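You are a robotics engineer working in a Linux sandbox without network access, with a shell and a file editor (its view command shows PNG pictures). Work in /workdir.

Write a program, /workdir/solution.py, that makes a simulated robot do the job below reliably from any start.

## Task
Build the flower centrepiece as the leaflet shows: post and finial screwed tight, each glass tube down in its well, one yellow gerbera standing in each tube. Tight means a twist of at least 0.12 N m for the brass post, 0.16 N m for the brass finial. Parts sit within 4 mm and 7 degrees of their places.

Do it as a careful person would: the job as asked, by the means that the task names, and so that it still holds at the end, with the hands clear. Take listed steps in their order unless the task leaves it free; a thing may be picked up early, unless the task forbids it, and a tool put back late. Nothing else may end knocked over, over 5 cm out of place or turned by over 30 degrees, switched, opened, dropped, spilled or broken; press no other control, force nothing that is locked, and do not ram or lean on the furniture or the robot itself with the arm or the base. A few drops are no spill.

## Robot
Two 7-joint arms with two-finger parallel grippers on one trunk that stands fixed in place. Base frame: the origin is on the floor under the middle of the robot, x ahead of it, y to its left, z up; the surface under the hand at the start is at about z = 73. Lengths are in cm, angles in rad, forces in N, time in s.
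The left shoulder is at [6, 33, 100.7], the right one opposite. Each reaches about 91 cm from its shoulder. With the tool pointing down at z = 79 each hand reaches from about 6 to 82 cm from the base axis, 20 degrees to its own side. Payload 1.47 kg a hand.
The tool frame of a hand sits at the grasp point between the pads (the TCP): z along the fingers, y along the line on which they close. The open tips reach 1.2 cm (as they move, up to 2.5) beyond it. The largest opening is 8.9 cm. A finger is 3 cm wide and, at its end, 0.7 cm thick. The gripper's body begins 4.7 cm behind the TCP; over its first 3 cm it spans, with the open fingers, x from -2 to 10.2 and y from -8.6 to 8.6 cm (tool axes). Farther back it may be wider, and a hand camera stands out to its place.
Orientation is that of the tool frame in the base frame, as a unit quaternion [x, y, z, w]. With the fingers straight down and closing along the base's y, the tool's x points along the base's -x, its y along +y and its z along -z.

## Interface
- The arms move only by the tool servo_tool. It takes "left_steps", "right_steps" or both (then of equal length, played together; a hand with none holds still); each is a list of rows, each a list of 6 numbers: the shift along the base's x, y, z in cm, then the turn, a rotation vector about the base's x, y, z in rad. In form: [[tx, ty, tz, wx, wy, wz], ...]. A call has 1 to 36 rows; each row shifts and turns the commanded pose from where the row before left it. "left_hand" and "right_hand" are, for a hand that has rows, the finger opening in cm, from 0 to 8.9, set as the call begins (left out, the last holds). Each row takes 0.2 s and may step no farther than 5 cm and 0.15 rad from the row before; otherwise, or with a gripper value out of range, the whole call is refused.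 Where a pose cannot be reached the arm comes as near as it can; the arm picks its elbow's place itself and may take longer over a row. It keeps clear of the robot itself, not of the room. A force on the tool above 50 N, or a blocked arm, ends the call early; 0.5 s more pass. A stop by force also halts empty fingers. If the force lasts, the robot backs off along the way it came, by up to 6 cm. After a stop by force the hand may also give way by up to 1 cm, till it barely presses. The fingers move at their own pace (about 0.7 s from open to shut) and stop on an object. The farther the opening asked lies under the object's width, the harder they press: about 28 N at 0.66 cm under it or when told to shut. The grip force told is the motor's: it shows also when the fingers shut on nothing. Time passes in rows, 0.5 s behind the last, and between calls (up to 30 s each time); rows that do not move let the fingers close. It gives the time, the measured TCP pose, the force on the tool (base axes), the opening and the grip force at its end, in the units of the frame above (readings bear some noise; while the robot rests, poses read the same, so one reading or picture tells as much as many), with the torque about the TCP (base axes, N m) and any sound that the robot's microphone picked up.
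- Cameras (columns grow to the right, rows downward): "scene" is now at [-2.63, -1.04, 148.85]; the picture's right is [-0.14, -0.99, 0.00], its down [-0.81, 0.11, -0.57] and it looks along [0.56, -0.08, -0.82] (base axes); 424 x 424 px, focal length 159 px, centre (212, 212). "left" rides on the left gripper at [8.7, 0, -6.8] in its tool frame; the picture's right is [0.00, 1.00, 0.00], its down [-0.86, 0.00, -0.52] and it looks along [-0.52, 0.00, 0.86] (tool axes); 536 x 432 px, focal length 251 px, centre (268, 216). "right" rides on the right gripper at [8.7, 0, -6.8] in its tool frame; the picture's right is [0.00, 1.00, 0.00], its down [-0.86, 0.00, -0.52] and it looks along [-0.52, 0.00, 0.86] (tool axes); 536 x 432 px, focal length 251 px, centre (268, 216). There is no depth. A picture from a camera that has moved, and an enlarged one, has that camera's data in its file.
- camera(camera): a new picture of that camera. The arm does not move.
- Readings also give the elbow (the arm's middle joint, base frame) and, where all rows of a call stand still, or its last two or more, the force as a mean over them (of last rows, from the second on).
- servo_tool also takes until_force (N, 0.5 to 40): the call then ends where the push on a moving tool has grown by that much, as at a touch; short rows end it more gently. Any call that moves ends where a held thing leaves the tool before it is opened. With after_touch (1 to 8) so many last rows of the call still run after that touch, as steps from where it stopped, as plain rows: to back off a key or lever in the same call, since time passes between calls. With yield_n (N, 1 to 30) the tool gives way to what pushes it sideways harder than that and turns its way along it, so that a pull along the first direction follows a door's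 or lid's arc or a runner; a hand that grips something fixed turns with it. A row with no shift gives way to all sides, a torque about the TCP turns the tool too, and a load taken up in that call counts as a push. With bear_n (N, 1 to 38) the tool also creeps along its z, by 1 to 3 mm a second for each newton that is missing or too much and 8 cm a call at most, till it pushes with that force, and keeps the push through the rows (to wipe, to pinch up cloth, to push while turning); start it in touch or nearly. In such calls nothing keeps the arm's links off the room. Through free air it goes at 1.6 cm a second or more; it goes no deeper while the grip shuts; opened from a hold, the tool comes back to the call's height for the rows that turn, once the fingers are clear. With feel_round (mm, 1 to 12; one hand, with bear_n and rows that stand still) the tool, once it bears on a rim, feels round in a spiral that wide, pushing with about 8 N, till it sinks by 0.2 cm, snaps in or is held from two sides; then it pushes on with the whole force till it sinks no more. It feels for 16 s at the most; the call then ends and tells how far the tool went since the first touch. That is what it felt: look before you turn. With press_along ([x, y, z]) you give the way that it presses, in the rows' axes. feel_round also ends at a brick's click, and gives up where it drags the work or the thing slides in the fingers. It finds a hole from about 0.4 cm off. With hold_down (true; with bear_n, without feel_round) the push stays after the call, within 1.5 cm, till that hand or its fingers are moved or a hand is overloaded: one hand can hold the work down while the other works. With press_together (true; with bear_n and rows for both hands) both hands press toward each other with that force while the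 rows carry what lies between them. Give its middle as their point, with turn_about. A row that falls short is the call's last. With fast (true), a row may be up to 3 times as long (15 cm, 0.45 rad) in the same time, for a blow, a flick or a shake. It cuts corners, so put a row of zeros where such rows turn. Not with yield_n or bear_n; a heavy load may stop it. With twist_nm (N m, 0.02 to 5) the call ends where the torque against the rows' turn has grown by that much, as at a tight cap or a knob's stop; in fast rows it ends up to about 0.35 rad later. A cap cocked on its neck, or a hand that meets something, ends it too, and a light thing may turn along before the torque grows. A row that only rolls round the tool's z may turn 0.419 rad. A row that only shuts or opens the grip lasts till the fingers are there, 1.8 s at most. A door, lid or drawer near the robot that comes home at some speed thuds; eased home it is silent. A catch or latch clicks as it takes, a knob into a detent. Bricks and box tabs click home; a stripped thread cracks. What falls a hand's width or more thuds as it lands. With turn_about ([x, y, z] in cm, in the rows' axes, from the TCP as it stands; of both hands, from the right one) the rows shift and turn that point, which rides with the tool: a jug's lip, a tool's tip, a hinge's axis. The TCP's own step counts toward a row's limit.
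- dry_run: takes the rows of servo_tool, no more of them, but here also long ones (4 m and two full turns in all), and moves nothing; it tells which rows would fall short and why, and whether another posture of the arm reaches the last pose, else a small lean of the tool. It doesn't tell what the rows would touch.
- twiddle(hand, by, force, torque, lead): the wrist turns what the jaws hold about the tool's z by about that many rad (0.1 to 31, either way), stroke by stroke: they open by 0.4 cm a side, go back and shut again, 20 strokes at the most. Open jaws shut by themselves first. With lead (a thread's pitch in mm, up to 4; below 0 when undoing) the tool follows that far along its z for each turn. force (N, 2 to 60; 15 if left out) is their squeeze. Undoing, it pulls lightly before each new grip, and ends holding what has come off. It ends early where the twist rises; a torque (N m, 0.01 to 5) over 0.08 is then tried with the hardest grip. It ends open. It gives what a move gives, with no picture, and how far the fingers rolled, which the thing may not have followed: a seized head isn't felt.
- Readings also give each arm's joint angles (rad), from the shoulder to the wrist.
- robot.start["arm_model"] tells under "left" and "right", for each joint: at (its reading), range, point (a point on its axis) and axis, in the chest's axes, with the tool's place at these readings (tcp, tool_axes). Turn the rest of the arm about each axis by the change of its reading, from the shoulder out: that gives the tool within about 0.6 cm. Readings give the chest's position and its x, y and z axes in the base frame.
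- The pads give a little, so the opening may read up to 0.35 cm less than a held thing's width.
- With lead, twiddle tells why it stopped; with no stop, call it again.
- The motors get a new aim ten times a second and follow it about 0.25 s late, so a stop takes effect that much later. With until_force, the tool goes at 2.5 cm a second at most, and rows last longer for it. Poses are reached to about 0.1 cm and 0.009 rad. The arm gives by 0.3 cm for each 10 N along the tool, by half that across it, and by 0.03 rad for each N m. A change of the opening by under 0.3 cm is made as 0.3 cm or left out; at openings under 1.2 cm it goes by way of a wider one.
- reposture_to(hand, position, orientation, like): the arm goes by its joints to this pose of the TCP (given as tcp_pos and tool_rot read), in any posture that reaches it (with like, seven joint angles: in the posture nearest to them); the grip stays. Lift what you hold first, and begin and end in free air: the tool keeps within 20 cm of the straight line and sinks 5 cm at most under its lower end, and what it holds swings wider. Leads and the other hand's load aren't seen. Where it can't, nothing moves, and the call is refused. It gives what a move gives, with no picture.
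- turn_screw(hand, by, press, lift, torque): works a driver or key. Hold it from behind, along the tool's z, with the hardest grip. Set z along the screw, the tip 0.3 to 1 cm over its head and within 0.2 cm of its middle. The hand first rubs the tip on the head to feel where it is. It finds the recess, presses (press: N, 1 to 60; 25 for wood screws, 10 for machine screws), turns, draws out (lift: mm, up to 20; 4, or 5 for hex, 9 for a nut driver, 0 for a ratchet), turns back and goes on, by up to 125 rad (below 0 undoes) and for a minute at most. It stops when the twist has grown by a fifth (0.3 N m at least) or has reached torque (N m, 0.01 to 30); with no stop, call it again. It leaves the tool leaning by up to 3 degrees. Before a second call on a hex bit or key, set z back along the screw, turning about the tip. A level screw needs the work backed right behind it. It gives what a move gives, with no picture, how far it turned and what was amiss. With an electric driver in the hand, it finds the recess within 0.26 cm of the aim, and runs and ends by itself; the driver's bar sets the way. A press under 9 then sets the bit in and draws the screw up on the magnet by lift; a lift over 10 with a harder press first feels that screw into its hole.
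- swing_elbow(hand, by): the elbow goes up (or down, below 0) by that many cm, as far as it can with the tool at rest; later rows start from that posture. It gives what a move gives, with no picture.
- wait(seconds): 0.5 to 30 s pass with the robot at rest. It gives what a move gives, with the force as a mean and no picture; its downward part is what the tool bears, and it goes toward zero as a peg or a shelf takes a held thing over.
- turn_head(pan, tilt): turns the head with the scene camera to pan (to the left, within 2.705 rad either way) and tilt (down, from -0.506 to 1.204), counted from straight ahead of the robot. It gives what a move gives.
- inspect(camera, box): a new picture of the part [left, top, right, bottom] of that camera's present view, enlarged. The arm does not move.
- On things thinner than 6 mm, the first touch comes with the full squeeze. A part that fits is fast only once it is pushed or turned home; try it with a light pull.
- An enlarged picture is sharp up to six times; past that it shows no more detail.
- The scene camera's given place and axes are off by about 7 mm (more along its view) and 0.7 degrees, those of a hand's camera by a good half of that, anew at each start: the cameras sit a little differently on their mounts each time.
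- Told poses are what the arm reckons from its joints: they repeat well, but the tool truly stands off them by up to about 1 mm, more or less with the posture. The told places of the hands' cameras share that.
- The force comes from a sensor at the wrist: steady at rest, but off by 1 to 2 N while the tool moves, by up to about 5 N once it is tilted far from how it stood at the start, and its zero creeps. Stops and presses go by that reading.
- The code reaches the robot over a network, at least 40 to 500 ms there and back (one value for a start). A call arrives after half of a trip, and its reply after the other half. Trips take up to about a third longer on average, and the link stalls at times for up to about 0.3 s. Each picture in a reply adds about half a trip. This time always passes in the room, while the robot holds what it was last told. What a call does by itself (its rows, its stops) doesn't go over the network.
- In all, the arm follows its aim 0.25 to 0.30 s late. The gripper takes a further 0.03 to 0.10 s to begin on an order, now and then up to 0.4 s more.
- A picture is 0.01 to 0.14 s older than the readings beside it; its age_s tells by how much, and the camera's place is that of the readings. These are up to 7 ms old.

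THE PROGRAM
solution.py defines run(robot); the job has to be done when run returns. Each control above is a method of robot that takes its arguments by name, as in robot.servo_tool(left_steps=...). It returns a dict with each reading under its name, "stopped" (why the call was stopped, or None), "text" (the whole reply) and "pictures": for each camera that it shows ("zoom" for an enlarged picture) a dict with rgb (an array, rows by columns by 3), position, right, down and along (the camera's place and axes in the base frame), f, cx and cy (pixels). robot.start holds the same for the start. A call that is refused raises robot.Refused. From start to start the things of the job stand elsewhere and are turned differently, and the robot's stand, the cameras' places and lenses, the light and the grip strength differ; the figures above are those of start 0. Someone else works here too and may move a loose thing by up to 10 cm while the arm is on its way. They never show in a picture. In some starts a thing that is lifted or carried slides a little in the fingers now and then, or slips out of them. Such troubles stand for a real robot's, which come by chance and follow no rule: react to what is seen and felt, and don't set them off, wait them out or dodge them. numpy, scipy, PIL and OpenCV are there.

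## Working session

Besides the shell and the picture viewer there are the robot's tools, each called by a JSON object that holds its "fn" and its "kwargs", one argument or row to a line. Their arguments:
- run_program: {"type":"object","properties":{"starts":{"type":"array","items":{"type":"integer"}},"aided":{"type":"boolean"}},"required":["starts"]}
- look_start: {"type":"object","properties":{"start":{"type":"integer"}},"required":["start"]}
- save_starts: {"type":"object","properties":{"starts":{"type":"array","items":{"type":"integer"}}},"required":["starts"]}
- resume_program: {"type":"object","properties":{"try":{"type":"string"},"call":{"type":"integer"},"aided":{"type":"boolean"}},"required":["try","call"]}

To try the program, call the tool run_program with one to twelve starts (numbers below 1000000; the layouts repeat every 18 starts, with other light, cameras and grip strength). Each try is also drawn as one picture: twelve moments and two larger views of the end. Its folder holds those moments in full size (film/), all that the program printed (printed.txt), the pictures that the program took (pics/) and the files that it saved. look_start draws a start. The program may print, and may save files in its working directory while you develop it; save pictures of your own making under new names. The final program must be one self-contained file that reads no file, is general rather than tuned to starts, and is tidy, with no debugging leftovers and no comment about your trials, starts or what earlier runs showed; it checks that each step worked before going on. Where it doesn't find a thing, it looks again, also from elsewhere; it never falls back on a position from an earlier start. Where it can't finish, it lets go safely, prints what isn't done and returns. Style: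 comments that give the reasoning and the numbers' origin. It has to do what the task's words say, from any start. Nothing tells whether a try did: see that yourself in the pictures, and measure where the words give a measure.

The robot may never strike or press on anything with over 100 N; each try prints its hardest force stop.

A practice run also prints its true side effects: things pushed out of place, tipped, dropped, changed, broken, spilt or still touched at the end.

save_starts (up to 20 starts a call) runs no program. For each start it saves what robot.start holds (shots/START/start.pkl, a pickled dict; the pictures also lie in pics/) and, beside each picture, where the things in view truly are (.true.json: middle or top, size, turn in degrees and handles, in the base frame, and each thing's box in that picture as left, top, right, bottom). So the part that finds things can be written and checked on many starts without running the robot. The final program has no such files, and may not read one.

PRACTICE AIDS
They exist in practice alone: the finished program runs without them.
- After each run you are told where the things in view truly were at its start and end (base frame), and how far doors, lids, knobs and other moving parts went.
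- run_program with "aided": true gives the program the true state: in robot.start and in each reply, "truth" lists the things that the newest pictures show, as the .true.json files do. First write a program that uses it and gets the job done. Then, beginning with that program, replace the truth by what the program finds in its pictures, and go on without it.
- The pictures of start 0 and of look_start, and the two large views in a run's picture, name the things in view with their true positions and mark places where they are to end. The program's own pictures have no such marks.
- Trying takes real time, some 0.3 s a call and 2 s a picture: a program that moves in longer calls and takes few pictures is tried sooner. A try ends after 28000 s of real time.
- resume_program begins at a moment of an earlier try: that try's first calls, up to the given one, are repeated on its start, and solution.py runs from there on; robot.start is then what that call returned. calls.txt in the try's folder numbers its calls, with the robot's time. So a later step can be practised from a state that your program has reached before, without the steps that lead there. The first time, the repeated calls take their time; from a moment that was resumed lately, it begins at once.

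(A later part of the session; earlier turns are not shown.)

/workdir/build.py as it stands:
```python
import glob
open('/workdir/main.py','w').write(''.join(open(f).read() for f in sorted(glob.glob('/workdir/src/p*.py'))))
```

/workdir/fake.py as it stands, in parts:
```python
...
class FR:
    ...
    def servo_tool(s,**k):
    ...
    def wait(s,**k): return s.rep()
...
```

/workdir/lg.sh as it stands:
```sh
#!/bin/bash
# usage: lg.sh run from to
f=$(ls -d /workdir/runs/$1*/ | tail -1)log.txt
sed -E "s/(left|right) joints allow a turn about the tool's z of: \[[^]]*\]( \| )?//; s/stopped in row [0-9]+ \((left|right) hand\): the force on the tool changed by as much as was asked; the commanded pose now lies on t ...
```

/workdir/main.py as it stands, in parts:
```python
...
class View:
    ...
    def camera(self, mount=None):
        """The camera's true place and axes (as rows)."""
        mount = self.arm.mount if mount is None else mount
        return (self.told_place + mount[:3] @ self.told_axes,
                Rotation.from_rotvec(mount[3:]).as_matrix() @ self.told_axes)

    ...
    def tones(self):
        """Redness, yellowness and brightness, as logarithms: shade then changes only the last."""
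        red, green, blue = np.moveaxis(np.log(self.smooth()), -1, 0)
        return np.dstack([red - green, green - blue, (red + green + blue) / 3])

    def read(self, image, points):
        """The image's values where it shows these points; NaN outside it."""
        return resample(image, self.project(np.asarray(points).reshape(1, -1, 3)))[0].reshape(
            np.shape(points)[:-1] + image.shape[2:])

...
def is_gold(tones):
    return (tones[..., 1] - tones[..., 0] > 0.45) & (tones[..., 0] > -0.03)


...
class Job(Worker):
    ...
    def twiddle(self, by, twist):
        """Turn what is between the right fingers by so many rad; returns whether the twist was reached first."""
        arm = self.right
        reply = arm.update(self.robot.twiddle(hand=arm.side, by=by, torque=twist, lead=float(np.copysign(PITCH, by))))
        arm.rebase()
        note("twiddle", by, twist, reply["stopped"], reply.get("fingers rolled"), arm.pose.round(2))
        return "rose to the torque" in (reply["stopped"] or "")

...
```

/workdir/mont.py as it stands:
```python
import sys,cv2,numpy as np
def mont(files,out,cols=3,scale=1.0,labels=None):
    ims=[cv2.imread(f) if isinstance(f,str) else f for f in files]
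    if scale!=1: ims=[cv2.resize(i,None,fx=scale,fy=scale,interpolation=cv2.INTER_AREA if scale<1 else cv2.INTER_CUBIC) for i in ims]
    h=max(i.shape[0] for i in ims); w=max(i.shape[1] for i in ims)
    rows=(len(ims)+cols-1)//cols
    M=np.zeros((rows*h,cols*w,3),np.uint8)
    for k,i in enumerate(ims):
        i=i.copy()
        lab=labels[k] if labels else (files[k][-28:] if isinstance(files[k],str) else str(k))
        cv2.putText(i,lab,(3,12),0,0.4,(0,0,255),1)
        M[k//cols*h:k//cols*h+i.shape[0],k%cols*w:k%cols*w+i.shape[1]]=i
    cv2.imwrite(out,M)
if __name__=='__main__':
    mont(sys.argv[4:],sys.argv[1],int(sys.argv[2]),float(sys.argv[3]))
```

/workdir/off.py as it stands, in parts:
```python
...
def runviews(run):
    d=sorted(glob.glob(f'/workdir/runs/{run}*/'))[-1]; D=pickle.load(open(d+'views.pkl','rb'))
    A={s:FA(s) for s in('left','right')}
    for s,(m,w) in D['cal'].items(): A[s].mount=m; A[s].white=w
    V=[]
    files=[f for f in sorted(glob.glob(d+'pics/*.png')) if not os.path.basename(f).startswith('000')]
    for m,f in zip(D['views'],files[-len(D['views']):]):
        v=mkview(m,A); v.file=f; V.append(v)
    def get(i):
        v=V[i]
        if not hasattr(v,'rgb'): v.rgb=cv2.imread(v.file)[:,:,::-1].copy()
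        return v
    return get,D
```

{"fn": "run_program", "kwargs": {
  "starts": [19,20,21,22],
  "aided": true
}}

```text
start 19: the program ran to its end; ended at 411 s after 285 calls; force stops 0; side effects: none; picture: runs/021_start19/film.png
truly, at the start (base frame, cm): marble foot middle [46.1, -7.5, 74.5], turned -19.0 degrees; five-ring tube holder middle [57.1, -43.8, 73.8], turned -171.0 degrees; glass flower tube middle [68.0, -23.3, 74.3], turned -80.0 degrees; glass flower tube middle [32.8, 7.7, 78.0], turned -150.0 degrees; glass flower tube middle [59.7, -9.1, 78.0], turned 179.0 degrees; glass flower tube middle [35.2, -34.2, 78.0], turned -126.0 degrees; glass flower tube middle [68.4, -10.6, 78.0], turned -103.0 degrees; yellow silk gerbera middle [45.5, 14.0, 75.9], turned -69.0 degrees; yellow silk gerbera middle [50.4, 20.4, 75.9], turned 111.0 degrees; yellow silk gerbera middle [56.5, 15.1, 75.9], turned -69.0 degrees; yellow silk gerbera middle [61.4, 21.5, 75.9], turned 111.0 degrees; yellow silk gerbera middle [67.4, 16.1, 75.9], turned -69.0 degrees; brass post middle [34.7, -39.0, 74.1], turned 175.0 degrees; brass finial middle [44.9, -34.4, 74.4], turned 103.0 degrees; wooden flower rest middle [56.2, 18.0, 74.6], turned -84.0 degrees; wooden tube stand middle [48.2, -24.1, 73.8], turned -86.0 degrees
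truly, at the end (base frame, cm): marble foot middle [46.1, -7.5, 74.5], turned -19.0 degrees; five-ring tube holder middle [57.1, -43.8, 73.8], turned -171.0 degrees; glass flower tube middle [68.0, -23.3, 74.3], turned -80.0 degrees; glass flower tube middle [32.8, 7.7, 78.0], turned -150.0 degrees; glass flower tube middle [59.7, -9.1, 78.0], turned 179.0 degrees; glass flower tube middle [35.3, -34.6, 78.0], turned -120.0 degrees; glass flower tube middle [68.4, -10.6, 78.0], turned -103.0 degrees; yellow silk gerbera middle [45.5, 14.0, 75.9], turned -69.0 degrees; yellow silk gerbera middle [50.4, 20.4, 75.9], turned 111.0 degrees; yellow silk gerbera middle [56.5, 15.1, 75.9], turned -69.0 degrees; yellow silk gerbera middle [61.4, 21.5, 75.9], turned 111.0 degrees; yellow silk gerbera middle [67.4, 16.1, 75.9], turned -69.0 degrees; brass post middle [32.5, 19.5, 74.1], turned -98.0 degrees; brass finial middle [44.9, -34.4, 74.4], turned 103.0 degrees; crank knob middle [37.5, 42.0, 74.7], turned -90.0 degrees; spinner crank middle [37.5, 51.9, 74.4], turned -90.0 degrees
Setback: the right hand was stopped: stopped in row 4 (right hand): the held thing left the tool; the commanded pose is now the measured one.
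Setback: the right hand did not reach its pose.
Not done: post on the foot, post tight, holder on the post, finial on the post, finial tight, tube 1, tube 2, tube 3, tube 4, tube 5, flower 1, flower 2, flower 3, flower 4, flower 5, last look.
calls 283 pictures 66 time 411 cpu 39

start 20: the program ran to its end; ended at 1466 s after 671 calls; force stops 0; side effects: none; picture: runs/021_start20/film.png
truly, at the start (base frame, cm): marble foot middle [59.4, -22.2, 74.5], turned -2.0 degrees; five-ring tube holder middle [63.7, -51.6, 73.8], turned 2.0 degrees; glass flower tube middle [45.2, -21.0, 78.0], turned -86.0 degrees; glass flower tube middle [51.5, -50.4, 78.0], turned -110.0 degrees; glass flower tube middle [72.2, -39.7, 78.0], turned -71.0 degrees; glass flower tube middle [44.6, -54.2, 78.0], turned -44.0 degrees; glass flower tube middle [51.1, -56.4, 78.0], turned 137.0 degrees; yellow silk gerbera middle [44.4, -1.7, 75.9], turned -60.0 degrees; yellow silk gerbera middle [48.2, 5.4, 75.9], turned 120.0 degrees; yellow silk gerbera middle [55.1, 1.0, 75.9], turned -60.0 degrees; yellow silk gerbera middle [58.9, 8.2, 75.9], turned 120.0 degrees; yellow silk gerbera middle [65.7, 3.8, 75.9], turned -60.0 degrees; brass post middle [34.1, -37.1, 74.1], turned 137.0 degrees; brass finial middle [49.9, -44.3, 74.4], turned 60.0 degrees; wooden tube stand middle [54.0, -37.8, 73.8], turned -90.0 degrees; wooden flower rest middle [54.3, 3.9, 74.6], turned -75.0 degrees
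truly, at the end (base frame, cm): marble foot middle [59.0, -22.8, 74.5], turned -2.0 degrees; five-ring tube holder middle [59.5, -22.8, 81.1], turned -1.0 degrees; glass flower tube middle [61.0, -17.2, 79.0], turned -55.0 degrees; glass flower tube middle [53.9, -26.2, 79.0], turned -155.0 degrees; glass flower tube middle [54.2, -19.2, 79.0], turned -69.0 degrees; glass flower tube middle [64.9, -23.0, 79.0], turned -43.0 degrees; glass flower tube middle [60.7, -28.6, 79.0], turned 107.0 degrees; yellow silk gerbera middle [65.4, -22.8, 82.6], turned -40.0 degrees; yellow silk gerbera middle [61.1, -16.6, 82.6], turned -40.0 degrees; yellow silk gerbera middle [60.9, -29.1, 82.6], turned -35.0 degrees; yellow silk gerbera middle [53.7, -19.0, 82.6], turned -39.0 degrees; yellow silk gerbera middle [53.5, -26.6, 82.6], turned -35.0 degrees; brass finial middle [59.0, -22.8, 83.3], turned -49.0 degrees; brake button middle [41.5, 46.0, 74.2], turned -90.0 degrees; spinner crank middle [42.5, 36.9, 74.4], turned -90.0 degrees; crank knob middle [42.5, 27.0, 74.7], turned -90.0 degrees
The centrepiece is built.
calls 669 pictures 97 time 1464 cpu 34

start 21: the program ran to its end; ended at 1126 s after 640 calls; force stops 0; side effects: none; picture: runs/021_start21/film.png
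truly, at the start (base frame, cm): marble foot middle [50.3, -12.3, 74.5], turned 1.0 degrees; five-ring tube holder middle [58.5, -41.3, 73.8], turned 111.0 degrees; glass flower tube middle [33.6, -18.9, 78.0], turned 64.0 degrees; glass flower tube middle [64.0, -20.4, 78.0], turned 2.0 degrees; glass flower tube middle [32.8, -11.6, 78.0], turned 35.0 degrees; glass flower tube middle [43.4, -48.0, 78.0], turned 150.0 degrees; glass flower tube middle [66.5, -13.7, 78.0], turned 97.0 degrees; yellow silk gerbera middle [35.6, 10.6, 75.9], turned -80.0 degrees; yellow silk gerbera middle [41.6, 16.0, 75.9], turned 100.0 degrees; yellow silk gerbera middle [46.5, 9.6, 75.9], turned -80.0 degrees; yellow silk gerbera middle [52.5, 15.0, 75.9], turned 100.0 degrees; yellow silk gerbera middle [57.5, 8.6, 75.9], turned -80.0 degrees; brass post middle [37.7, -3.9, 74.1], turned -50.0 degrees; brass finial middle [38.6, -35.0, 74.4], turned 39.0 degrees; wooden flower rest middle [46.8, 12.5, 74.6], turned -95.0 degrees; wooden tube stand middle [49.0, -27.8, 73.8], turned -90.0 degrees
truly, at the end (base frame, cm): marble foot middle [50.2, -12.5, 74.5], turned 0.0 degrees; five-ring tube holder middle [49.8, -12.1, 81.1], turned 144.0 degrees; glass flower tube middle [45.4, -16.0, 79.0], turned 66.0 degrees; glass flower tube middle [56.3, -12.5, 79.0], turned 2.0 degrees; glass flower tube middle [45.4, -9.0, 79.0], turned 35.0 degrees; glass flower tube middle [52.2, -18.1, 79.0], turned 120.0 degrees; glass flower tube middle [52.1, -6.7, 79.0], turned 128.0 degrees; yellow silk gerbera middle [44.8, -16.2, 82.6], turned -41.0 degrees; yellow silk gerbera middle [45.0, -8.6, 82.6], turned -40.0 degrees; yellow silk gerbera middle [56.8, -12.7, 82.6], turned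 -51.0 degrees; yellow silk gerbera middle [52.6, -6.4, 82.6], turned -35.0 degrees; yellow silk gerbera middle [52.2, -18.7, 82.6], turned -21.0 degrees; brass post middle [50.2, -12.5, 78.9], turned -1.0 degrees; brass finial middle [50.2, -12.5, 83.3], turned 4.0 degrees; crank knob middle [37.5, 37.0, 74.7], turned -90.0 degrees; spinner crank middle [37.5, 46.9, 74.4], turned -90.0 degrees
The centrepiece is built.
calls 638 pictures 95 time 1126 cpu 33

start 22: the program ran to its end; ended at 1155 s after 672 calls; force stops 0; side effects: none; picture: runs/021_start22/film.png
truly, at the start (base frame, cm): marble foot middle [48.4, -12.7, 74.5], turned -7.0 degrees; five-ring tube holder middle [53.0, -47.0, 73.8], turned 177.0 degrees; glass flower tube middle [34.5, -41.2, 78.0], turned 87.0 degrees; glass flower tube middle [35.3, -5.3, 78.0], turned -81.0 degrees; glass flower tube middle [33.9, -19.8, 78.0], turned -137.0 degrees; glass flower tube middle [69.9, -46.3, 78.0], turned 21.0 degrees; glass flower tube middle [61.3, -8.3, 78.0], turned 72.0 degrees; yellow silk gerbera middle [34.4, 10.0, 75.9], turned -70.0 degrees; yellow silk gerbera middle [39.4, 16.4, 75.9], turned 110.0 degrees; yellow silk gerbera middle [45.3, 10.9, 75.9], turned -70.0 degrees; yellow silk gerbera middle [50.4, 17.2, 75.9], turned 110.0 degrees; yellow silk gerbera middle [56.3, 11.7, 75.9], turned -70.0 degrees; brass post middle [42.0, -43.6, 74.1], turned 98.0 degrees; brass finial middle [35.9, -34.7, 74.4], turned 145.0 degrees; wooden flower rest middle [45.1, 13.8, 74.6], turned -86.0 degrees; wooden tube stand middle [49.0, -27.8, 73.8], turned -90.0 degrees
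truly, at the end (base frame, cm): marble foot middle [48.3, -12.6, 74.5], turned -7.0 degrees; five-ring tube holder middle [47.9, -12.9, 81.1], turned -152.0 degrees; glass flower tube middle [49.4, -18.5, 79.0], turned 86.0 degrees; glass flower tube middle [44.0, -8.4, 79.0], turned -80.0 degrees; glass flower tube middle [43.1, -15.5, 79.0], turned -137.0 degrees; glass flower tube middle [54.3, -13.3, 79.0], turned 21.0 degrees; glass flower tube middle [50.9, -7.2, 79.0], turned 102.0 degrees; yellow silk gerbera middle [34.4, 10.0, 75.9], turned -70.0 degrees; yellow silk gerbera middle [39.4, 16.4, 75.9], turned 110.0 degrees; yellow silk gerbera middle [49.8, -18.7, 82.5], turned 34.0 degrees; yellow silk gerbera middle [50.4, 17.2, 75.9], turned 110.0 degrees; yellow silk gerbera middle [56.8, 12.0, 76.4], turned 180.0 degrees; brass post middle [48.3, -12.6, 78.9], turned 12.0 degrees; brass finial middle [48.3, -12.6, 83.3], turned 52.0 degrees; crank knob middle [37.5, 37.0, 74.7], turned -90.0 degrees; spinner crank middle [37.5, 46.9, 74.4], turned -90.0 degrees
Setback: a tube has no flower standing in it.
Setback: the stem is not to be seen under the left hand.
Not done: flower 1, flower 2, flower 3, flower 4, flower 5, last look.
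calls 670 pictures 102 time 1155 cpu 41
```

```bash
cd /workdir; W=200 ./lg.sh 021_start19 100 999 | grep -v confirm; echo; W=200 ./lg.sh 021_start22 100 999 | grep -E "STEP|wrench|twiddle [0-9-]|PRINT|stem|plant|head|flower|END|feel|in well" | grep -v survey
```

```text
#111 t166 v32 survey [('flower', ([50.4, 20.6, 75.9]), False_), ('flower', ([45.5, 13.9, 75.9]), False_), ('flower', ([56.5, 14.9, 75.9]), False_), ('flower', ([61.3, 21.7, 75.9]), False_), ('flower',
#111 t166 v32 STEP post on the foot 
#116 t172 v33 see post [ 38.7  -39.32  74.1 ] [-1.    0.08 -0.  ]  [0.83 0.75] TRUE [34.7, -39.0, 74.1] yaw 175.0 tilt 90 z [73.0, 75.2]
#122 t179 v34 see post [ 38.68 -39.31  74.1 ] [-1.    0.08 -0.  ]  [0.85 0.79] TRUE [34.7, -39.0, 74.1] yaw 175.0 tilt 90 z [73.0, 75.2]
#122 t179 v34 grip post [ 3.05  2.85  0.   45.    0.    4.2 ] 
#127 t189 v35 see post [ 38.69 -39.31  74.09] [-1.    0.08 -0.  ]  [1.  0.5] TRUE [34.7, -39.0, 74.1] yaw 175.0 tilt 90 z [73.0, 75.2]
#134 t198 v35 gripped 2.2 [ 0.05 -0.01  0.03] [0.3 0.  0.5] 
#138 t206 v35 set down TOUCH [0.07 0.06 0.12] [ 0.1 -0.1 -0.9] est [ 40.77 -42.52  74.22] TRUE [40.8, -42.5, 74.2] yaw -117.0 tilt 90 z [73.1, 75.3]
#145 t217 v36 see post [ 44.61 -43.84  74.1 ] [-0.96  0.27 -0.  ]  [0.88 0.73] TRUE [40.7, -42.8, 74.1] yaw -105.0 tilt 90 z [72.8, 75.4]
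#150 t224 v37 see tube [ 35.16 -34.19  72.91] [0. 0. 1.]  [1.] TRUE [35.2, -34.2, 78.0] yaw -126.0 tilt 0 z [73.0, 83.0]
#150 t224 v37 grip tube [  7.6    2.45 -15.     0.     0.     4.6 ] 
#154 t229 v38 see tube [ 35.16 -34.2   73.02] [0. 0. 1.]  [0.94] TRUE [35.2, -34.2, 78.0] yaw -126.0 tilt 0 z [73.0, 83.0]
#159 t235 v38 gripped 2.56 [ 0.02 -0.02 -0.03] [0.1 0.1 0.5] 
   #160 servo_tool: stopped in row 4 (right hand): the held thing left the tool; the commanded pose is now the measured one
#160 t237 v38 PRINT Setback: the right hand was stopped: stopped in row 4 (right hand): the held thing left the tool; the commanded pose is now the measured one. 
#238 t347 v61 survey [('flower', ([67.4, 15.9, 75.8]), False_), ('flower', ([45.5, 13.9, 75.9]), False_), ('flower', ([50.4, 20.6, 75.8]), False_), ('flower', ([56.5, 14.9, 75.9]), False_), ('flower',
#238 t347 v61 STEP post on the foot 
#243 t353 v62 see post [ 44.61 -43.84  74.1 ] [-0.96  0.27  0.  ]  [0.83 0.71] TRUE [40.7, -42.8, 74.1] yaw -105.0 tilt 90 z [72.8, 75.4]
#249 t362 v63 see post [ 44.63 -43.86  74.1 ] [-0.96  0.27  0.  ]  [0.83 0.71] TRUE [40.7, -42.8, 74.1] yaw -105.0 tilt 90 z [72.8, 75.4]
#249 t362 v63 grip post [  2.75   1.6  180.     0.     0.     4.2 ] 
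#254 t367 v64 see post [ 44.62 -43.8   74.09] [-0.96  0.26 -0.  ]  [1.   0.71] TRUE [40.7, -42.8, 74.1] yaw -105.0 tilt 90 z [72.8, 75.4]
#261 t376 v64 gripped 2.16 [-0.02  0.03 -0.03] [-0.1 -0.1  0.7] 
#265 t387 v64 set down TOUCH [-0.2   0.    0.12] [0.3 0.4 0.7] est [32.39 19.51 74.23] TRUE [32.4, 19.5, 74.1] yaw -104.0 tilt 91 z [72.7, 75.5]
#272 t395 v65 see post [36.47 18.99 74.1 ] [-0.99  0.13 -0.  ]  [0.98 0.5 ] TRUE [32.5, 19.5, 74.1] yaw -98.0 tilt 90 z [72.8, 75.4]
#272 t395 v65 grip post [  3.     2.85 180.    45.     0.     4.2 ] 
   #275 servo_tool: right hand out of reach, approached as far as the arm can: row 1 (row 1: the arm would meet the other arm; short by 3.1 cm and 0.0 rad)
#277 t402 v66 see post [36.47 19.02 74.1 ] [-0.99  0.12 -0.  ]  [1.  0.5] TRUE [32.5, 19.5, 74.1] yaw -98.0 tilt 90 z [72.8, 75.4]
   #278 servo_tool: right hand out of reach, approached as far as the arm can: row 1 (row 1: the arm would meet the other arm; short by 1.0 cm and 0.0 rad)
   #279 servo_tool: right hand out of reach, approached as far as the arm can: row 1 (row 1: the arm would meet the other arm; short by 2.2 cm and 0.0 rad)
#279 t404 v66 PRINT Setback: the right hand did not reach its pose. 
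#283 t411 v66 PRINT Not done: post on the foot, post tight, holder on the post, finial on the post, finial tight, tube 1, tube 2, tube 3, tube 4, tube 5, flower 1, flower 2, flower 3, flower 4, flower

#110 t156 v32 STEP post on the foot 
#183 t261 v40 STEP post tight 
#194 t334 v41 twiddle 31.0 0.06 None 17.977 [  48.36  -12.65   80.08 -130.56    0.25    0.26] 
#195 t368 v41 twiddle 31.0 0.06 the twist at the wrist rose to the torque asked for 6.074 [  48.37  -12.73   80.02 -102.59    0.43   -0.2 ] 
#234 t408 v41 wrench [0.13 0.18 0.17 0.21 0.17 0.21 0.15 0.14 0.1  0.01 0.16 0.22 0.24 0.19 0.16 0.11 0.1  0.07] [-0.4 -1.2  0. ] 
#236 t411 v41 STEP holder on the post 
#264 t446 v45 STEP finial on the post 
#286 t483 v48 feel stopped in row 3 (right hand): it sank and bears again, or is held from two sides; the commanded pose is now the measured one [-0.05 -0.04 -0.  ] [-0.3 -0.9 -0.2] est [ 48.33 -12.7 
#288 t485 v48 STEP finial tight 
#295 t558 v49 twiddle 31.0 0.06 None 18.675 [  48.24  -12.71   85.33 -170.6     0.43   -0.38] 
#296 t621 v49 twiddle 31.0 0.06 None 15.708 [  48.38  -12.72   85.14 -170.6     0.49   -1.07] 
#297 t654 v49 twiddle 31.0 0.06 the twist at the wrist rose to the torque asked for 3.142 [ 48.35 -12.72  85.13   7.56  -0.53   0.72] 
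#346 t706 v51 wrench [0.06 0.06 0.07 0.09 0.1  0.13 0.16 0.19 0.18 0.16 0.14 0.13 0.1  0.02 0.11 0.16 0.2  0.27] [0.  0.4 0. ] 
#358 t732 v52 twiddle 31.0 0.06 the twist at the wrist rose to the torque asked for 0.0 [ 48.4  -12.67  85.53   0.     0.11  -0.  ] 
#407 t784 v54 wrench [0.26 0.19 0.17 0.12 0.12 0.09 0.2  0.2  0.29 0.24 0.23 0.17 0.18 0.15 0.13 0.11 0.1  0.19] [-2.4 -3.2  1.7] 
#412 t791 v55 STEP tube 1 
#438 t827 v59 tube in well [-0.12 -0.03 -0.13] [0.71] 
#438 t827 v59 STEP tube 2 
#463 t860 v63 tube in well [-0.11 -0.04 -0.07] [0.83] 
#463 t860 v63 STEP tube 3 
#487 t891 v67 tube in well [-0.01 -0.01 -0.04] [0.83] 
#487 t891 v67 STEP tube 4 
#514 t929 v71 tube in well [-0.11  0.   -0.05] [0.81] 
#514 t929 v71 STEP tube 5 
#540 t965 v75 tube in well [-0.1   0.04 -0.05] [0.75] 
#540 t965 v75 STEP flower 1 
#547 t976 v77 see flower [44.68 19.01 75.77] [ 0.09 -1.    0.01]  [0.69 0.52] TRUE [45.3, 10.9, 75.9] yaw -70.0 tilt 90 z [73.0, 78.7]
#547 t976 v77 grip flower [12.1  1.6  0.  -9.   0.   2.7] 
#552 t982 v78 see flower [44.8  18.98 75.77] [ 0.07 -1.    0.01]  [0.77 0.5 ] TRUE [45.3, 10.9, 75.9] yaw -70.0 tilt 90 z [73.0, 78.7]
#563 t998 v79 stem [ 0.3   0.03 -0.01] [[0.52 0.6 ]] est [ 49.46 -18.41  94.91] TRUE [49.5, -18.4, 94.9] yaw -30.0 tilt 1 z [86.6, 103.1]
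#567 t1007 v79 plant None [-0.01  0.02  0.4 ] [ 48.2 -17.6  86.4 -30.   81.    0. ] [-1.2  2.1  5.5] est [ 49.5  -18.36  82.96] TRUE [49.5, -18.3, 82.6] yaw -30.0 tilt 0 z [74.4, 90.8]
#574 t1018 v80 head 3 0.51 
#574 t1018 v80 PRINT Setback: a tube has no flower standing in it. 
#636 t1091 v98 STEP flower 1 
#643 t1111 v100 see flower [55.71 19.86 75.71] [ 0.08 -1.    0.01]  [0.52 0.5 ] TRUE [56.3, 11.7, 75.9] yaw -70.0 tilt 90 z [73.0, 78.7]
#643 t1111 v100 grip flower [ 11.9   1.6   0.  -18.    0.    2.7] 
#648 t1117 v101 see flower [55.71 19.86 75.7 ] [ 0.08 -1.    0.01]  [0.81 0.67] TRUE [56.3, 11.7, 75.9] yaw -70.0 tilt 90 z [73.0, 78.7]
#659 t1134 v102 stem [-1.4  -0.9   0.21] [[0.27 0.29]] est [ 49.5  -18.56  94.97] TRUE [48.9, -18.4, 94.9] yaw -67.0 tilt 9 z [86.2, 103.6]
#659 t1134 v102 PRINT Setback: the stem is not to be seen under the left hand. 
#670 t1155 v102 PRINT Not done: flower 1, flower 2, flower 3, flower 4, flower 5, last look. 
```

```bash
cd /workdir && cat > t9.py <<'E'
from off import *
get,D=runviews('021_start22')
v=get(79); g=is_gold(v.tones())
v2=get(78)
get2,_=runviews('021_start21')
w=get2(93); w2=get2(94)
mont([v.rgb[:,:,::-1],(g[...,None]*v.rgb)[:,:,::-1].copy(),v2.rgb[:,:,::-1],w.rgb[:,:,::-1],(is_gold(w.tones())[...,None]*w.rgb)[:,:,::-1].copy(),w2.rgb[:,:,::-1]],'view/a.png',3)
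E
python3 t9.py; for s in 20 21; do W=170 ./lg.sh 021_start$s 100 999 | grep -E "wrench|PRINT|stem|plant|head|END|feel|in well" | sed -E 's/stopped in row 3.*measured one/../'; done;  ./lg.sh 021_start21 | tail -1; tail -1 runs/021_start2[01]/log.txt
```

```text
#183 t351 v39 feel None [-0.5  -0.3  -0.02] [8.3 3.8 1.3] est [ 58.9  -22.6   79.23] TRUE [59.0, -22.5, 79.3] yaw -122.0 tilt 0 z [75.2, 83.3]
#235 t514 v40 wrench [0.12 0.14 0.14 0.21 0.16 0.16 0.15 0.15 0.13 0.17 0.25 0.25 0.23 0.21 0.14 0.08 0.16 0.24] [-2.1  0.9 -0.1] 
#355 t850 v50 wrench [0.03 0.04 0.05 0.07 0.07 0.12 0.11 0.14 0.15 0.2  0.24 0.25 0.28 0.24 0.25 0.22 0.19 0.17] [1.  0.6 0. ] 
#383 t897 v55 tube in well [-0.63 -0.19 -0.7 ] [0.77] 
#403 t950 v58 feel None [-0.35 -0.44  0.03] [ 1.8 -1.1  5.9] est [ 54.08 -19.26  79.03] TRUE [54.1, -19.2, 79.0] yaw -69.0 tilt 1 z [74.0, 84.0]
#407 t955 v59 tube in well [-0.23 -0.55  0.02] [0.81] 
#434 t1003 v63 tube in well [-0.1   0.04  0.01] [0.77] 
#456 t1042 v67 tube in well [-0.03  0.04 -0.01] [0.73] 
#484 t1092 v71 tube in well [-0.08  0.01  0.05] [0.65] 
#508 t1137 v75 stem [ 0.    0.15 -0.02] [[0.54 0.6 ]] est [ 60.44 -28.51  94.9 ] TRUE [60.5, -28.6, 94.8] yaw -35.0 tilt 1 z [86.6, 103.1]
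#514 t1150 v75 plant None [0.04 0.09 0.08] [ 59.1 -27.6  86.7 -35.   81.2   0. ] [-0.6  0.  -0.1] est [ 60.53 -28.48  82.63] TRUE [60.5, -28.5, 82.6] yaw -35.0 tilt 0 z [
#521 t1163 v76 head 3 0.74 
#546 t1208 v80 stem [ 0.11  0.15 -0.03] [[0.65 0.6 ]] est [ 64.85 -23.07 101.05] TRUE [64.9, -23.1, 101.0] yaw -40.0 tilt 1 z [92.8, 109.2]
#549 t1218 v80 plant None [ 0.07 -0.08  0.11] [ 63.5 -22.   86.7 -40.   73.    0. ] [-0.3  0.   0. ] est [ 64.87 -23.11  82.71] TRUE [64.8, -23.1, 82.6] yaw -40.0 tilt 1 
#556 t1230 v81 head 4 0.82 
#580 t1277 v85 stem [ 0.17  0.07 -0.01] [[0.73 0.54]] est [ 53.88 -26.22 100.93] TRUE [54.0, -26.3, 100.9] yaw -34.0 tilt 1 z [92.7, 109.1]
#585 t1290 v85 plant None [0.02 0.05 0.24] [ 52.3 -25.6  86.4 -20.   89.4   0. ] [-0.9  0.8  3. ] est [ 53.89 -26.15  82.8 ] TRUE [53.9, -26.2, 82.6] yaw -35.0 tilt 0 z [
#592 t1305 v86 head 2 0.75 
#615 t1351 v90 stem [ 0.    0.03 -0.01] [[0.5  0.58]] est [ 60.85 -17.27 100.96] TRUE [60.9, -17.4, 100.8] yaw -40.0 tilt 0 z [92.6, 109.0]
#619 t1362 v90 plant None [0.07 0.04 0.16] [ 59.6 -16.2  86.8 -40.   71.6   0. ] [-0.4  0.1  0.6] est [ 60.89 -17.14  82.71] TRUE [61.0, -17.2, 82.6] yaw -40.0 tilt 0 z [
#626 t1376 v91 head 0 0.89 
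#649 t1422 v95 stem [ 0.    0.03 -0.02] [[0.5  0.58]] est [ 54.05 -19.18 101.01] TRUE [54.1, -19.2, 100.9] yaw -40.0 tilt 1 z [92.7, 109.1]
#655 t1436 v95 plant None [-0.01 -0.01  0.11] [ 52.9 -18.2  86.7 -40.   71.9   0. ] [-0.4 -0.1 -0.1] est [ 54.02 -19.18  82.7 ] TRUE [54.1, -19.2, 82.6] yaw -39.0 tilt 0 
#662 t1450 v96 head 1 0.67 
#665 t1457 v97 head 0 0.78 
#665 t1457 v97 head 1 0.81 
#665 t1457 v97 head 2 0.81 
#665 t1457 v97 head 3 0.79 
#665 t1457 v97 head 4 0.77 
#669 t1464 v97 PRINT The centrepiece is built. 
#204 t354 v38 wrench [0.1  0.16 0.16 0.17 0.15 0.19 0.19 0.26 0.21 0.27 0.29 0.25 0.21 0.14 0.16 0.26 0.33] [0.1 0.2 0.7] 
#263 t436 v45 feel .. [-0.07 -0.06  0.01] [0.3 
#320 t653 v48 wrench [0.06 0.06 0.07 0.08 0.09 0.11 0.09 0.12 0.16 0.17 0.22 0.26 0.28 0.32 0.38] [-1.6 -0.5  1.8] 
#351 t692 v53 tube in well [-0.01  0.02  0.01] [0.71] 
#377 t724 v57 tube in well [-0.53 -0.24 -0.63] [0.73] 
#403 t758 v61 tube in well [-0.08 -0.14  0.03] [0.83] 
#425 t803 v64 feel None [-0.09  0.28 -0.03] [  1.3 -14.1   9.8] est [ 45.27 -15.81  78.97] TRUE [45.4, -15.8, 79.0] yaw 67.0 tilt 3 z [74.0, 84.1]
#429 t807 v65 tube in well [-0.04 -0.13  0.04] [0.85] 
#455 t840 v69 tube in well [0.15 0.04 0.02] [0.77] 
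#480 t877 v73 stem [-0.2   0.04 -0.  ] [[0.52 0.54]] est [ 52.16 -18.14  94.84] TRUE [52.2, -18.2, 94.5] yaw -21.0 tilt 0 z [86.3, 102.7]
#486 t887 v73 plant None [0.05 0.01 0.12] [ 50.9 -17.3  86.9 -35.   72.4   0. ] [ 0.2 -0.8 -0.3] est [ 52.18 -18.14  82.67] TRUE [52.2, -18.2, 82.6] yaw -21.0 tilt 0 z [7
#493 t898 v74 head 4 0.76 
#518 t934 v78 stem [0.04 0.03 0.01] [[0.75 0.71]] est [ 56.22 -12.4  101.04] TRUE [56.2, -12.4, 100.9] yaw -50.0 tilt 1 z [92.7, 109.1]
#524 t945 v78 plant None [-0.   -0.04  0.1 ] [ 55.2 -11.2  86.8 130.  -72.7   0. ] [ 0.2 -0.9  0.3] est [ 56.15 -12.49  82.65] TRUE [56.2, -12.5, 82.6] yaw -51.0 tilt 1 z
#531 t956 v79 head 0 0.81 
#550 t981 v83 stem [-0.1  -0.05 -0.  ] [[0.71 0.58]] est [ 45.38 -16.09 101.02] TRUE [45.4, -16.2, 100.9] yaw -40.0 tilt 1 z [92.6, 109.1]
#556 t992 v83 plant None [0.01 0.01 0.12] [ 44.2 -15.1  86.9 -40.   71.5   0. ] [ 0.2 -0.6 -0.5] est [ 45.37 -16.05  82.66] TRUE [45.4, -16.1, 82.7] yaw -41.0 tilt 1 z [7
#563 t1003 v84 head 3 0.77 
#586 t1037 v88 stem [-0.05 -0.12  0.  ] [[0.71 0.54]] est [ 52.05  -6.77 100.98] TRUE [52.0, -6.8, 100.9] yaw -35.0 tilt 1 z [92.7, 109.1]
#589 t1045 v88 plant None [ 0.03 -0.02  0.13] [ 50.9  -6.   86.8 -35.   71.2   0. ] [ 0.3 -0.7 -0.4] est [52.03 -6.8  82.68] TRUE [52.1, -6.9, 82.6] yaw -35.0 tilt 1 z [7
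#596 t1057 v89 head 1 0.88 
#618 t1090 v93 stem [-0.  -0.1 -0. ] [[0.52 0.54]] est [ 45.24  -8.96 101.03] TRUE [45.2, -8.9, 100.9] yaw -40.0 tilt 0 z [92.7, 109.1]
#624 t1103 v93 plant None [ 0.03 -0.05  0.15] [ 44.2  -8.1  86.7 -40.   71.7   0. ] [ 0.2 -0.7  1.9] est [45.34 -9.04 82.7 ] TRUE [45.4, -9.1, 82.6] yaw -40.0 tilt 0 z [7
#631 t1114 v94 head 2 0.78 
#634 t1121 v95 head 0 0.79 
#634 t1121 v95 head 1 0.79 
#634 t1121 v95 head 2 0.79 
#634 t1121 v95 head 3 0.83 
#634 t1121 v95 head 4 0.81 
#638 t1126 v95 PRINT The centrepiece is built. 
END fin r0.0 z83.3 y4 t0; pos r0.0 z78.9 y-1 t0; hol r0.6 z81.1 y0 t0; tub r5.9 z79.0 y66 t1; tub r6.1 z79.0 y2 t0; tub r5.9 z79.0 y35 t0; tub r5.9 z79.0 y120 t0; tub r6.1 z79.0 y128 t0; foo r0.0 z74.5 y0 t0; ger r6.5 z82.6 y-41 ttail: option used in invalid context -- 1
```

View /workdir/view/a.png

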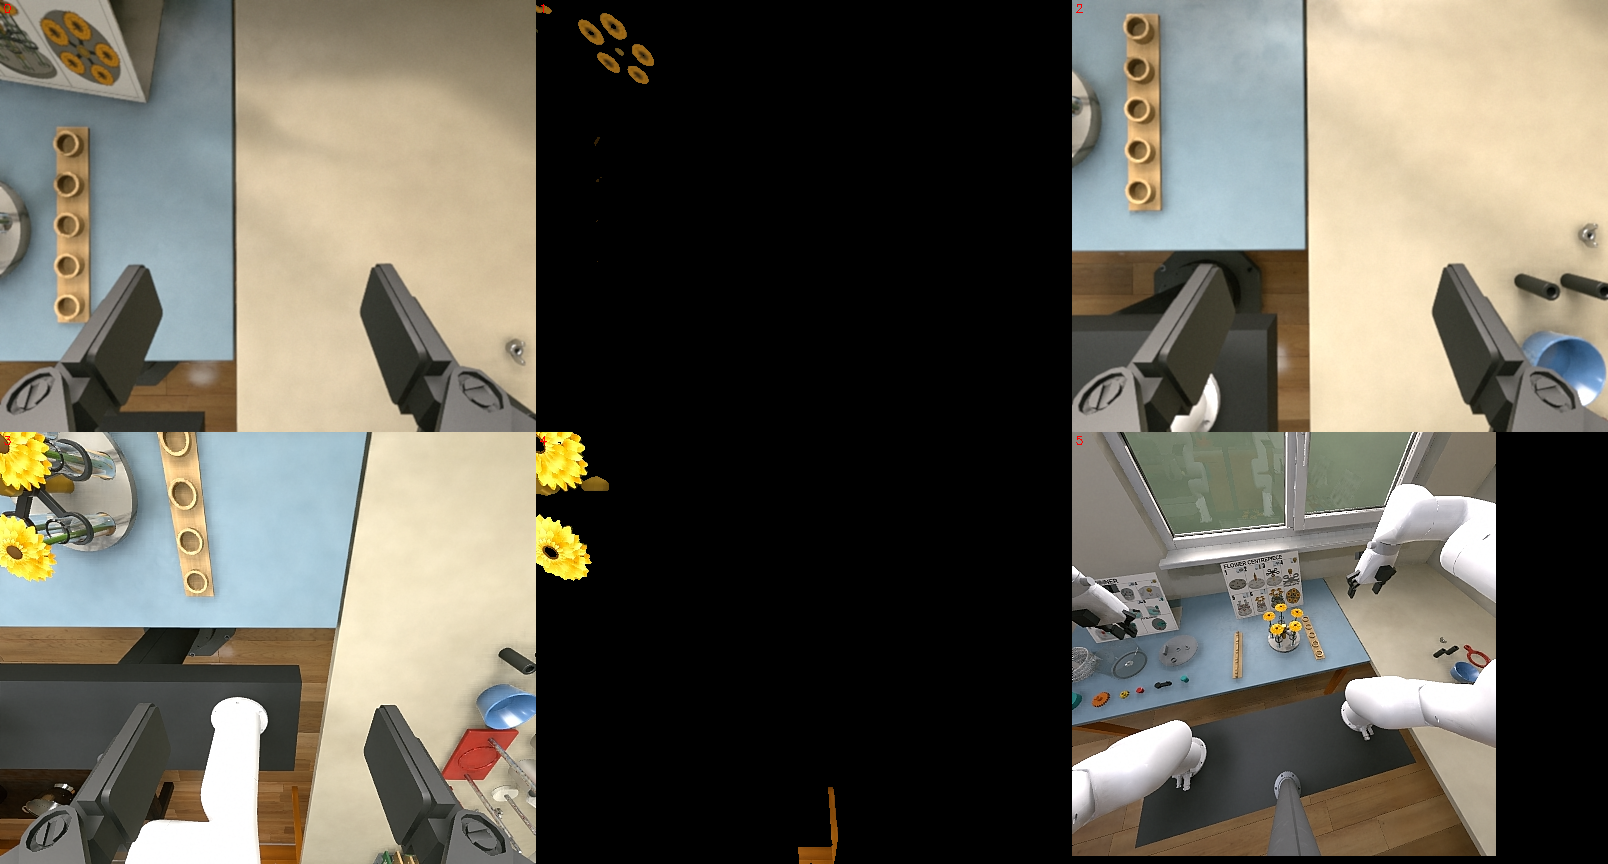

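```bash
cd /workdir && python3 - <<'E'
s=open('off.py').read()
s=s.replace("    for m,f in zip(D['views'],files[-len(D['views']):]):","    if files[-1].endswith('scene.png'): files=files[:-2]\n    for m,f in zip(D['views'],files[-len(D['views']):]):")
open('off.py','w').write(s)
E
python3 t9.py; W=250 ./lg.sh 021_start20 176 185 | sed -E 's/stopped in row 3.*measured one/../'; W=250 ./lg.sh 021_start20 395 404 ; W=250 ./lg.sh 021_start21 417 426; grep -h " seat " runs/021_start2*/log.txt | cut -c1-70
```

```text
#178 t325 v39 foot [ 59.38 -22.3   73.  ] 69.8 None [0.94 0.48 0.98 0.88 0.81 0.83] TRUE [59.4, -22.2, 74.5] yaw -2.0 tilt 0 z [73.0, 76.1]
#182 t333 v39 seat True [0.04 0.   0.72] [ 0.5  0.1 -1.2] est [ 59.41 -22.3   79.97] TRUE [59.5, -22.2, 80.0] yaw -122.0 tilt 1 z [75.9, 84.0]
   #183 servo_tool: the right tool went since the first touch: [-0.48, -0.28, -0.03]
#183 t351 v39 feel None [-0.5  -0.3  -0.02] [8.3 3.8 1.3] est [ 58.9  -22.6   79.23] TRUE [59.0, -22.5, 79.3] yaw -122.0 tilt 0 z [75.2, 83.3]
#185 t354 v39 STEP post tight 
#398 t921 v58 foot [ 58.94 -22.63  73.  ] 69.1 -0.9997525711125355 [0.88 0.19 0.42 0.58 0.46 0.69 0.75 0.79 0.88 0.77 0.88] TRUE [59.0, -22.5, 74.5] yaw -3.0 tilt 0 z [73.0, 76.1]
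#402 t932 v58 seat True [0.02 0.06 0.3 ] [ 0.7  0.2 -0.4] est [ 54.35 -18.72  79.3 ] TRUE [54.4, -18.6, 79.3] yaw -71.0 tilt 1 z [74.3, 84.3]
   #403 servo_tool: the right tool went since the first touch: [-0.47, -0.49, -0.01]
#403 t950 v58 feel None [-0.35 -0.44  0.03] [ 1.8 -1.1  5.9] est [ 54.08 -19.26  79.03] TRUE [54.1, -19.2, 79.0] yaw -69.0 tilt 1 z [74.0, 84.0]
#418 t774 v64 foot [ 50.24 -12.39  73.  ] 0.0 -0.4172677345691497 [0.65 0.27 0.4  0.38 0.5  0.44 0.61 0.6  0.62 0.79 0.92] TRUE [50.2, -12.5, 74.5] yaw 1.0 tilt 0 z [73.0, 76.1]
#424 t786 v64 seat True [-0.05  0.08  0.66] [ 0.7 -0.7  0.9] est [ 45.31 -15.81  79.66] TRUE [45.4, -15.8, 79.7] yaw 64.0 tilt 0 z [74.7, 84.7]
   #425 servo_tool: the right tool went since the first touch: [-0.06, 0.27, -0.3]
#425 t803 v64 feel None [-0.09  0.28 -0.03] [  1.3 -14.1   9.8] est [ 45.27 -15.81  78.97] TRUE [45.4, -15.8, 79.0] yaw 67.0 tilt 3 z [74.0, 84.1]
#182 t333 v39 seat True [0.04 0.   0.72] [ 0.5  0.1 -1.2] est [ 59.41 
#260 t557 v43 seat True [-0.01 -0.02  0.01] [ 0.8 -0.2  0.1] est [ 58.
#291 t608 v47 seat True [ 0.08 -0.02  0.01] [ 3.1 -0.2 -0.1] est [ 59.
#379 t892 v54 seat True [ 0.09 -0.01  0.01] [0.2 0.4 0.1] est [ 61.21 
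#402 t932 v58 seat True [0.02 0.06 0.3 ] [ 0.7  0.2 -0.4] est [ 54.35 
#430 t999 v62 seat True [0.02 0.04 0.05] [1.  0.5 0.6] est [ 53.96 -26
#452 t1037 v66 seat True [-0.02  0.05 -0.01] [ 0.4 -0.2  0.8] est [ 60
#480 t1087 v70 seat True [ 0.01  0.03 -0.01] [0.3 0.5 0.5] est [ 64.9 
#153 t209 v37 seat True [-0.    0.01  0.02] [ 0.3 -0.2  0.5] est [ 50.
#233 t392 v41 seat True [0.04 0.05 0.05] [ 0.6 -0.2  0.6] est [ 50.25 
#262 t429 v45 seat True [ 0.01 -0.02  0.27] [0.7 0.2 0.2] est [ 50.23 
#347 t688 v52 seat True [ 0.01 -0.08  0.05] [ 0.9 -0.2  1.5] est [ 56.
#373 t720 v56 seat True [0.1  0.01 0.21] [ 0.8 -0.5  1.3] est [52.15 -
#399 t755 v60 seat True [ 0.04 -0.1  -0.02] [ 0.  -0.9  1.5] est [45.4
#424 t786 v64 seat True [-0.05  0.08  0.66] [ 0.7 -0.7  0.9] est [ 45.
#451 t837 v68 seat True [ 0.07 -0.01  0.24] [ 0.8 -0.6  0.8] est [ 52.
#181 t259 v40 seat True [-0.04 -0.01 -0.01] [-2.6 -0.2  0.2] est [ 48.
#259 t440 v44 seat True [ 0.02  0.05 -0.06] [-0.3 -0.2 -0.6] est [ 48.
#285 t476 v48 seat True [ 0.01 -0.01  0.28] [-0.6  0.  -0.5] est [ 48.
#434 t823 v58 seat True [ 0.03 -0.01 -0.04] [-0.1  0.3  0.5] est [50.9
#459 t856 v62 seat True [ 0.09  0.   -0.01] [-0.4  0.2  0.4] est [44.1
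#483 t888 v66 seat True [ 0.   -0.07 -0.04] [-0.3  0.4  0.3] est [ 43.
#510 t926 v70 seat True [ 0.04 -0.    0.  ] [0.4 0.5 0.1] est [ 49.46 
#536 t962 v74 seat True [-0.01 -0.01 -0.02] [-0.3  0.3  0.1] est [ 54.
```

View /workdir/view/a.png

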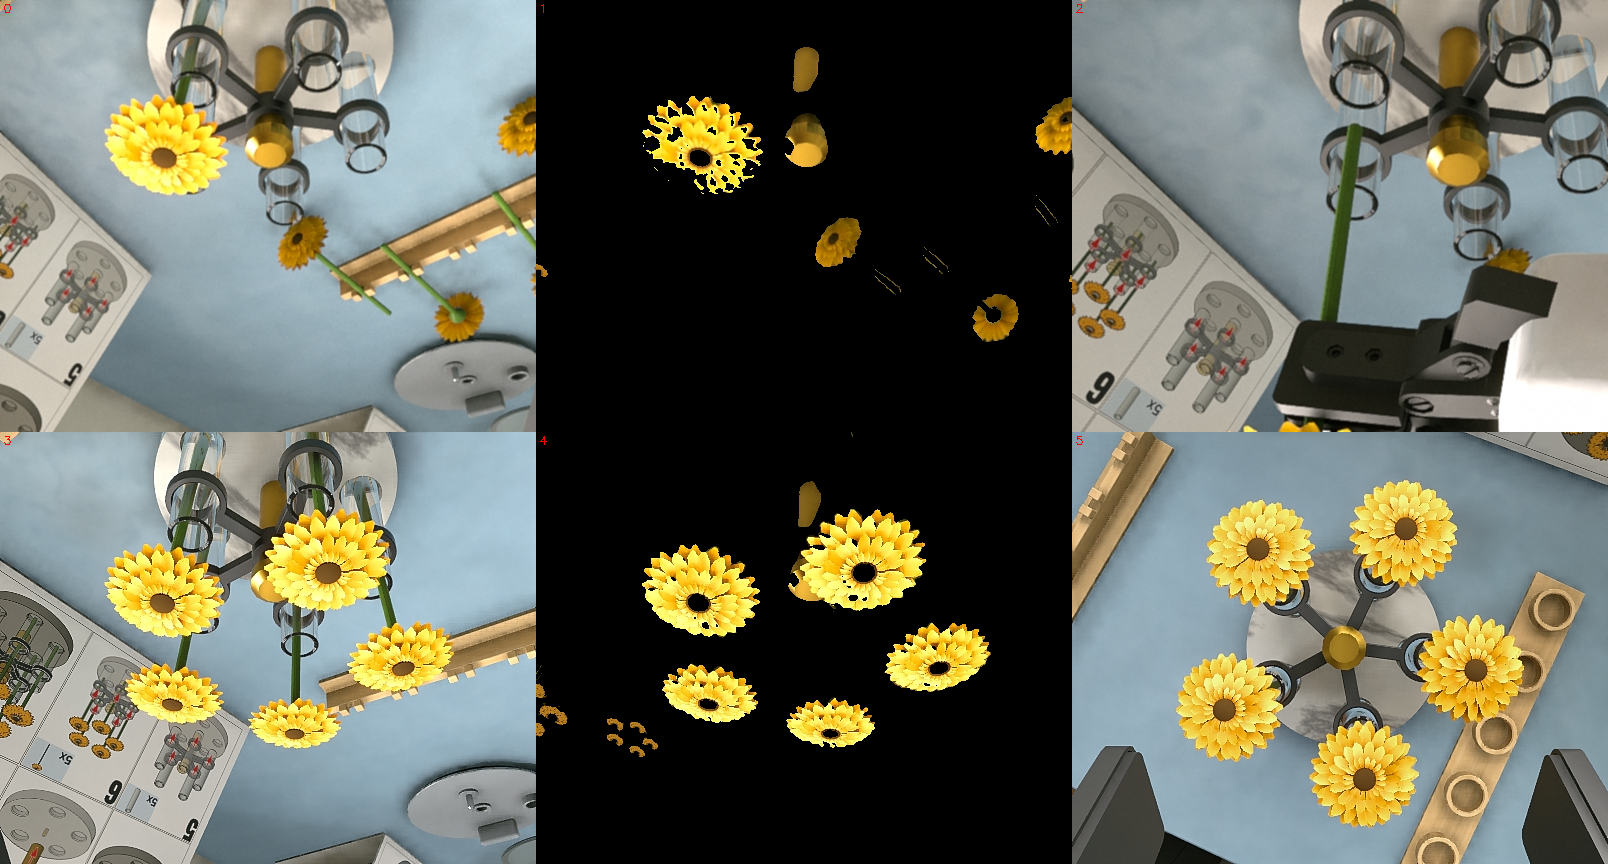

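```bash
cd /workdir && cp solution.py devsol.py && cat > solution.py <<'E'
import numpy as np
from scipy.spatial.transform import Rotation as R
def run(robot):
    def tr():
        t=robot.camera(camera='scene').get('truth')
        return [(x['name'][-4:],x['yaw']) for x in t if any(k in x['name'] for k in('post','finial','foot'))]
    print(tr())
    for f,t in((60,0.25),(60,0.35),(60,0.35),(60,0.45)):
        r=robot.twiddle(hand='right',by=1.0,force=float(f),torque=t,lead=1.0)
        print(f,t,r['stopped'],r.get('fingers rolled'),r.get('strokes'),r.get('sound'),tr())
    r=robot.servo_tool(right_steps=[[0]*6],right_hand=0.0)
    r=robot.wait(seconds=0.5); print('shut',r['right_torque'],r['right_finger_force'],r['right_finger_gap'])
    o=[]
    for i in range(24):
        r=robot.servo_tool(right_steps=[[0,0,0,0,0,-np.radians(2)],[0]*6,[0]*6]); o.append((r['right_torque'][2],r['right_finger_gap'],r['right_finger_force']))
    print(np.array(o).T.tolist(),tr())
E
```

```text
(no output)
```

{"fn": "resume_program", "kwargs": {
  "try": "021_start22",
  "call": 195,
  "aided": true
}}

```text
start 22: the program ran to its end; ended at 454 s after 36 calls; force stops 0; side effects: posy post is still touched; picture: runs/022_start22/film.png
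truly, at the start (base frame, cm): marble foot middle [48.4, -12.7, 74.5], turned -7.0 degrees; five-ring tube holder middle [53.0, -47.0, 73.8], turned 177.0 degrees; glass flower tube middle [34.5, -41.2, 78.0], turned 87.0 degrees; glass flower tube middle [35.3, -5.3, 78.0], turned -81.0 degrees; glass flower tube middle [33.9, -19.8, 78.0], turned -137.0 degrees; glass flower tube middle [69.9, -46.3, 78.0], turned 21.0 degrees; glass flower tube middle [61.3, -8.3, 78.0], turned 72.0 degrees; yellow silk gerbera middle [34.4, 10.0, 75.9], turned -70.0 degrees; yellow silk gerbera middle [39.4, 16.4, 75.9], turned 110.0 degrees; yellow silk gerbera middle [45.3, 10.9, 75.9], turned -70.0 degrees; yellow silk gerbera middle [50.4, 17.2, 75.9], turned 110.0 degrees; yellow silk gerbera middle [56.3, 11.7, 75.9], turned -70.0 degrees; brass post middle [42.0, -43.6, 74.1], turned 98.0 degrees; brass finial middle [35.9, -34.7, 74.4], turned 145.0 degrees; wooden flower rest middle [45.1, 13.8, 74.6], turned -86.0 degrees; wooden tube stand middle [49.0, -27.8, 73.8], turned -90.0 degrees
truly, at the end (base frame, cm): marble foot middle [48.3, -12.6, 74.5], turned -7.0 degrees; five-ring tube holder middle [53.0, -47.0, 73.8], turned 177.0 degrees; glass flower tube middle [34.5, -41.2, 78.0], turned 87.0 degrees; glass flower tube middle [35.3, -5.3, 78.0], turned -81.0 degrees; glass flower tube middle [33.9, -19.8, 78.0], turned -137.0 degrees; glass flower tube middle [69.9, -46.3, 78.0], turned 21.0 degrees; glass flower tube middle [61.3, -8.3, 78.0], turned 72.0 degrees; yellow silk gerbera middle [34.4, 10.0, 75.9], turned -70.0 degrees; yellow silk gerbera middle [39.4, 16.4, 75.9], turned 110.0 degrees; yellow silk gerbera middle [45.3, 10.9, 75.9], turned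 -70.0 degrees; yellow silk gerbera middle [50.4, 17.2, 75.9], turned 110.0 degrees; yellow silk gerbera middle [56.3, 11.7, 75.9], turned -70.0 degrees; brass post middle [48.3, -12.6, 78.9], turned 12.0 degrees; brass finial middle [35.9, -34.7, 74.4], turned 145.0 degrees; wooden tube stand middle [49.0, -27.8, 73.8], turned -90.0 degrees; wooden flower rest middle [45.1, 13.8, 74.6], turned -86.0 degrees
[('foot', -7.0), ('post', 27.0), ('nial', 145.0)]
60 0.25 the twist at the wrist rose to the torque asked for 0.506 2 None [('foot', -7.0), ('post', 12.0), ('nial', 145.0)]
60 0.35 None 0.995 1 None [('foot', -7.0), ('post', 12.0), ('nial', 145.0)]
60 0.35 None 0.995 1 None [('foot', -7.0), ('post', 12.0), ('nial', 145.0)]
60 0.45 None 0.995 1 None [('foot', -7.0), ('post', 12.0), ('nial', 145.0)]
shut [-0.02, -0.04, 0.0] 26.3 2.2
[[0.2, 0.17, 0.15, 0.14, 0.09, 0.1, 0.08, 0.17, 0.23, 0.27, 0.2, 0.18, 0.15, 0.15, 0.12, 0.07, 0.06, 0.11, 0.1, 0.11, 0.07, 0.08, -0.11, -0.08], [2.2, 2.2, 2.2, 2.2, 2.2, 2.17, 2.17, 2.17, 2.17, 2.17, 2.2, 2.2, 2.2, 2.2, 2.2, 2.2, 2.17, 2.17, 2.17, 2.17, 2.17, 2.17, 2.17, 2.17], [26.6, 26.3, 26.8, 26.9, 26.6, 26.9, 27.1, 26.9, 26.7, 27.2, 27.4, 26.6, 27.8, 27.0, 26.8, 26.9, 27.0, 26.9, 26.8, 27.3, 26.6, 26.4, 26.9, 26.9]] [('foot', -7.0), ('post', 12.0), ('nial', 145.0)]
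```

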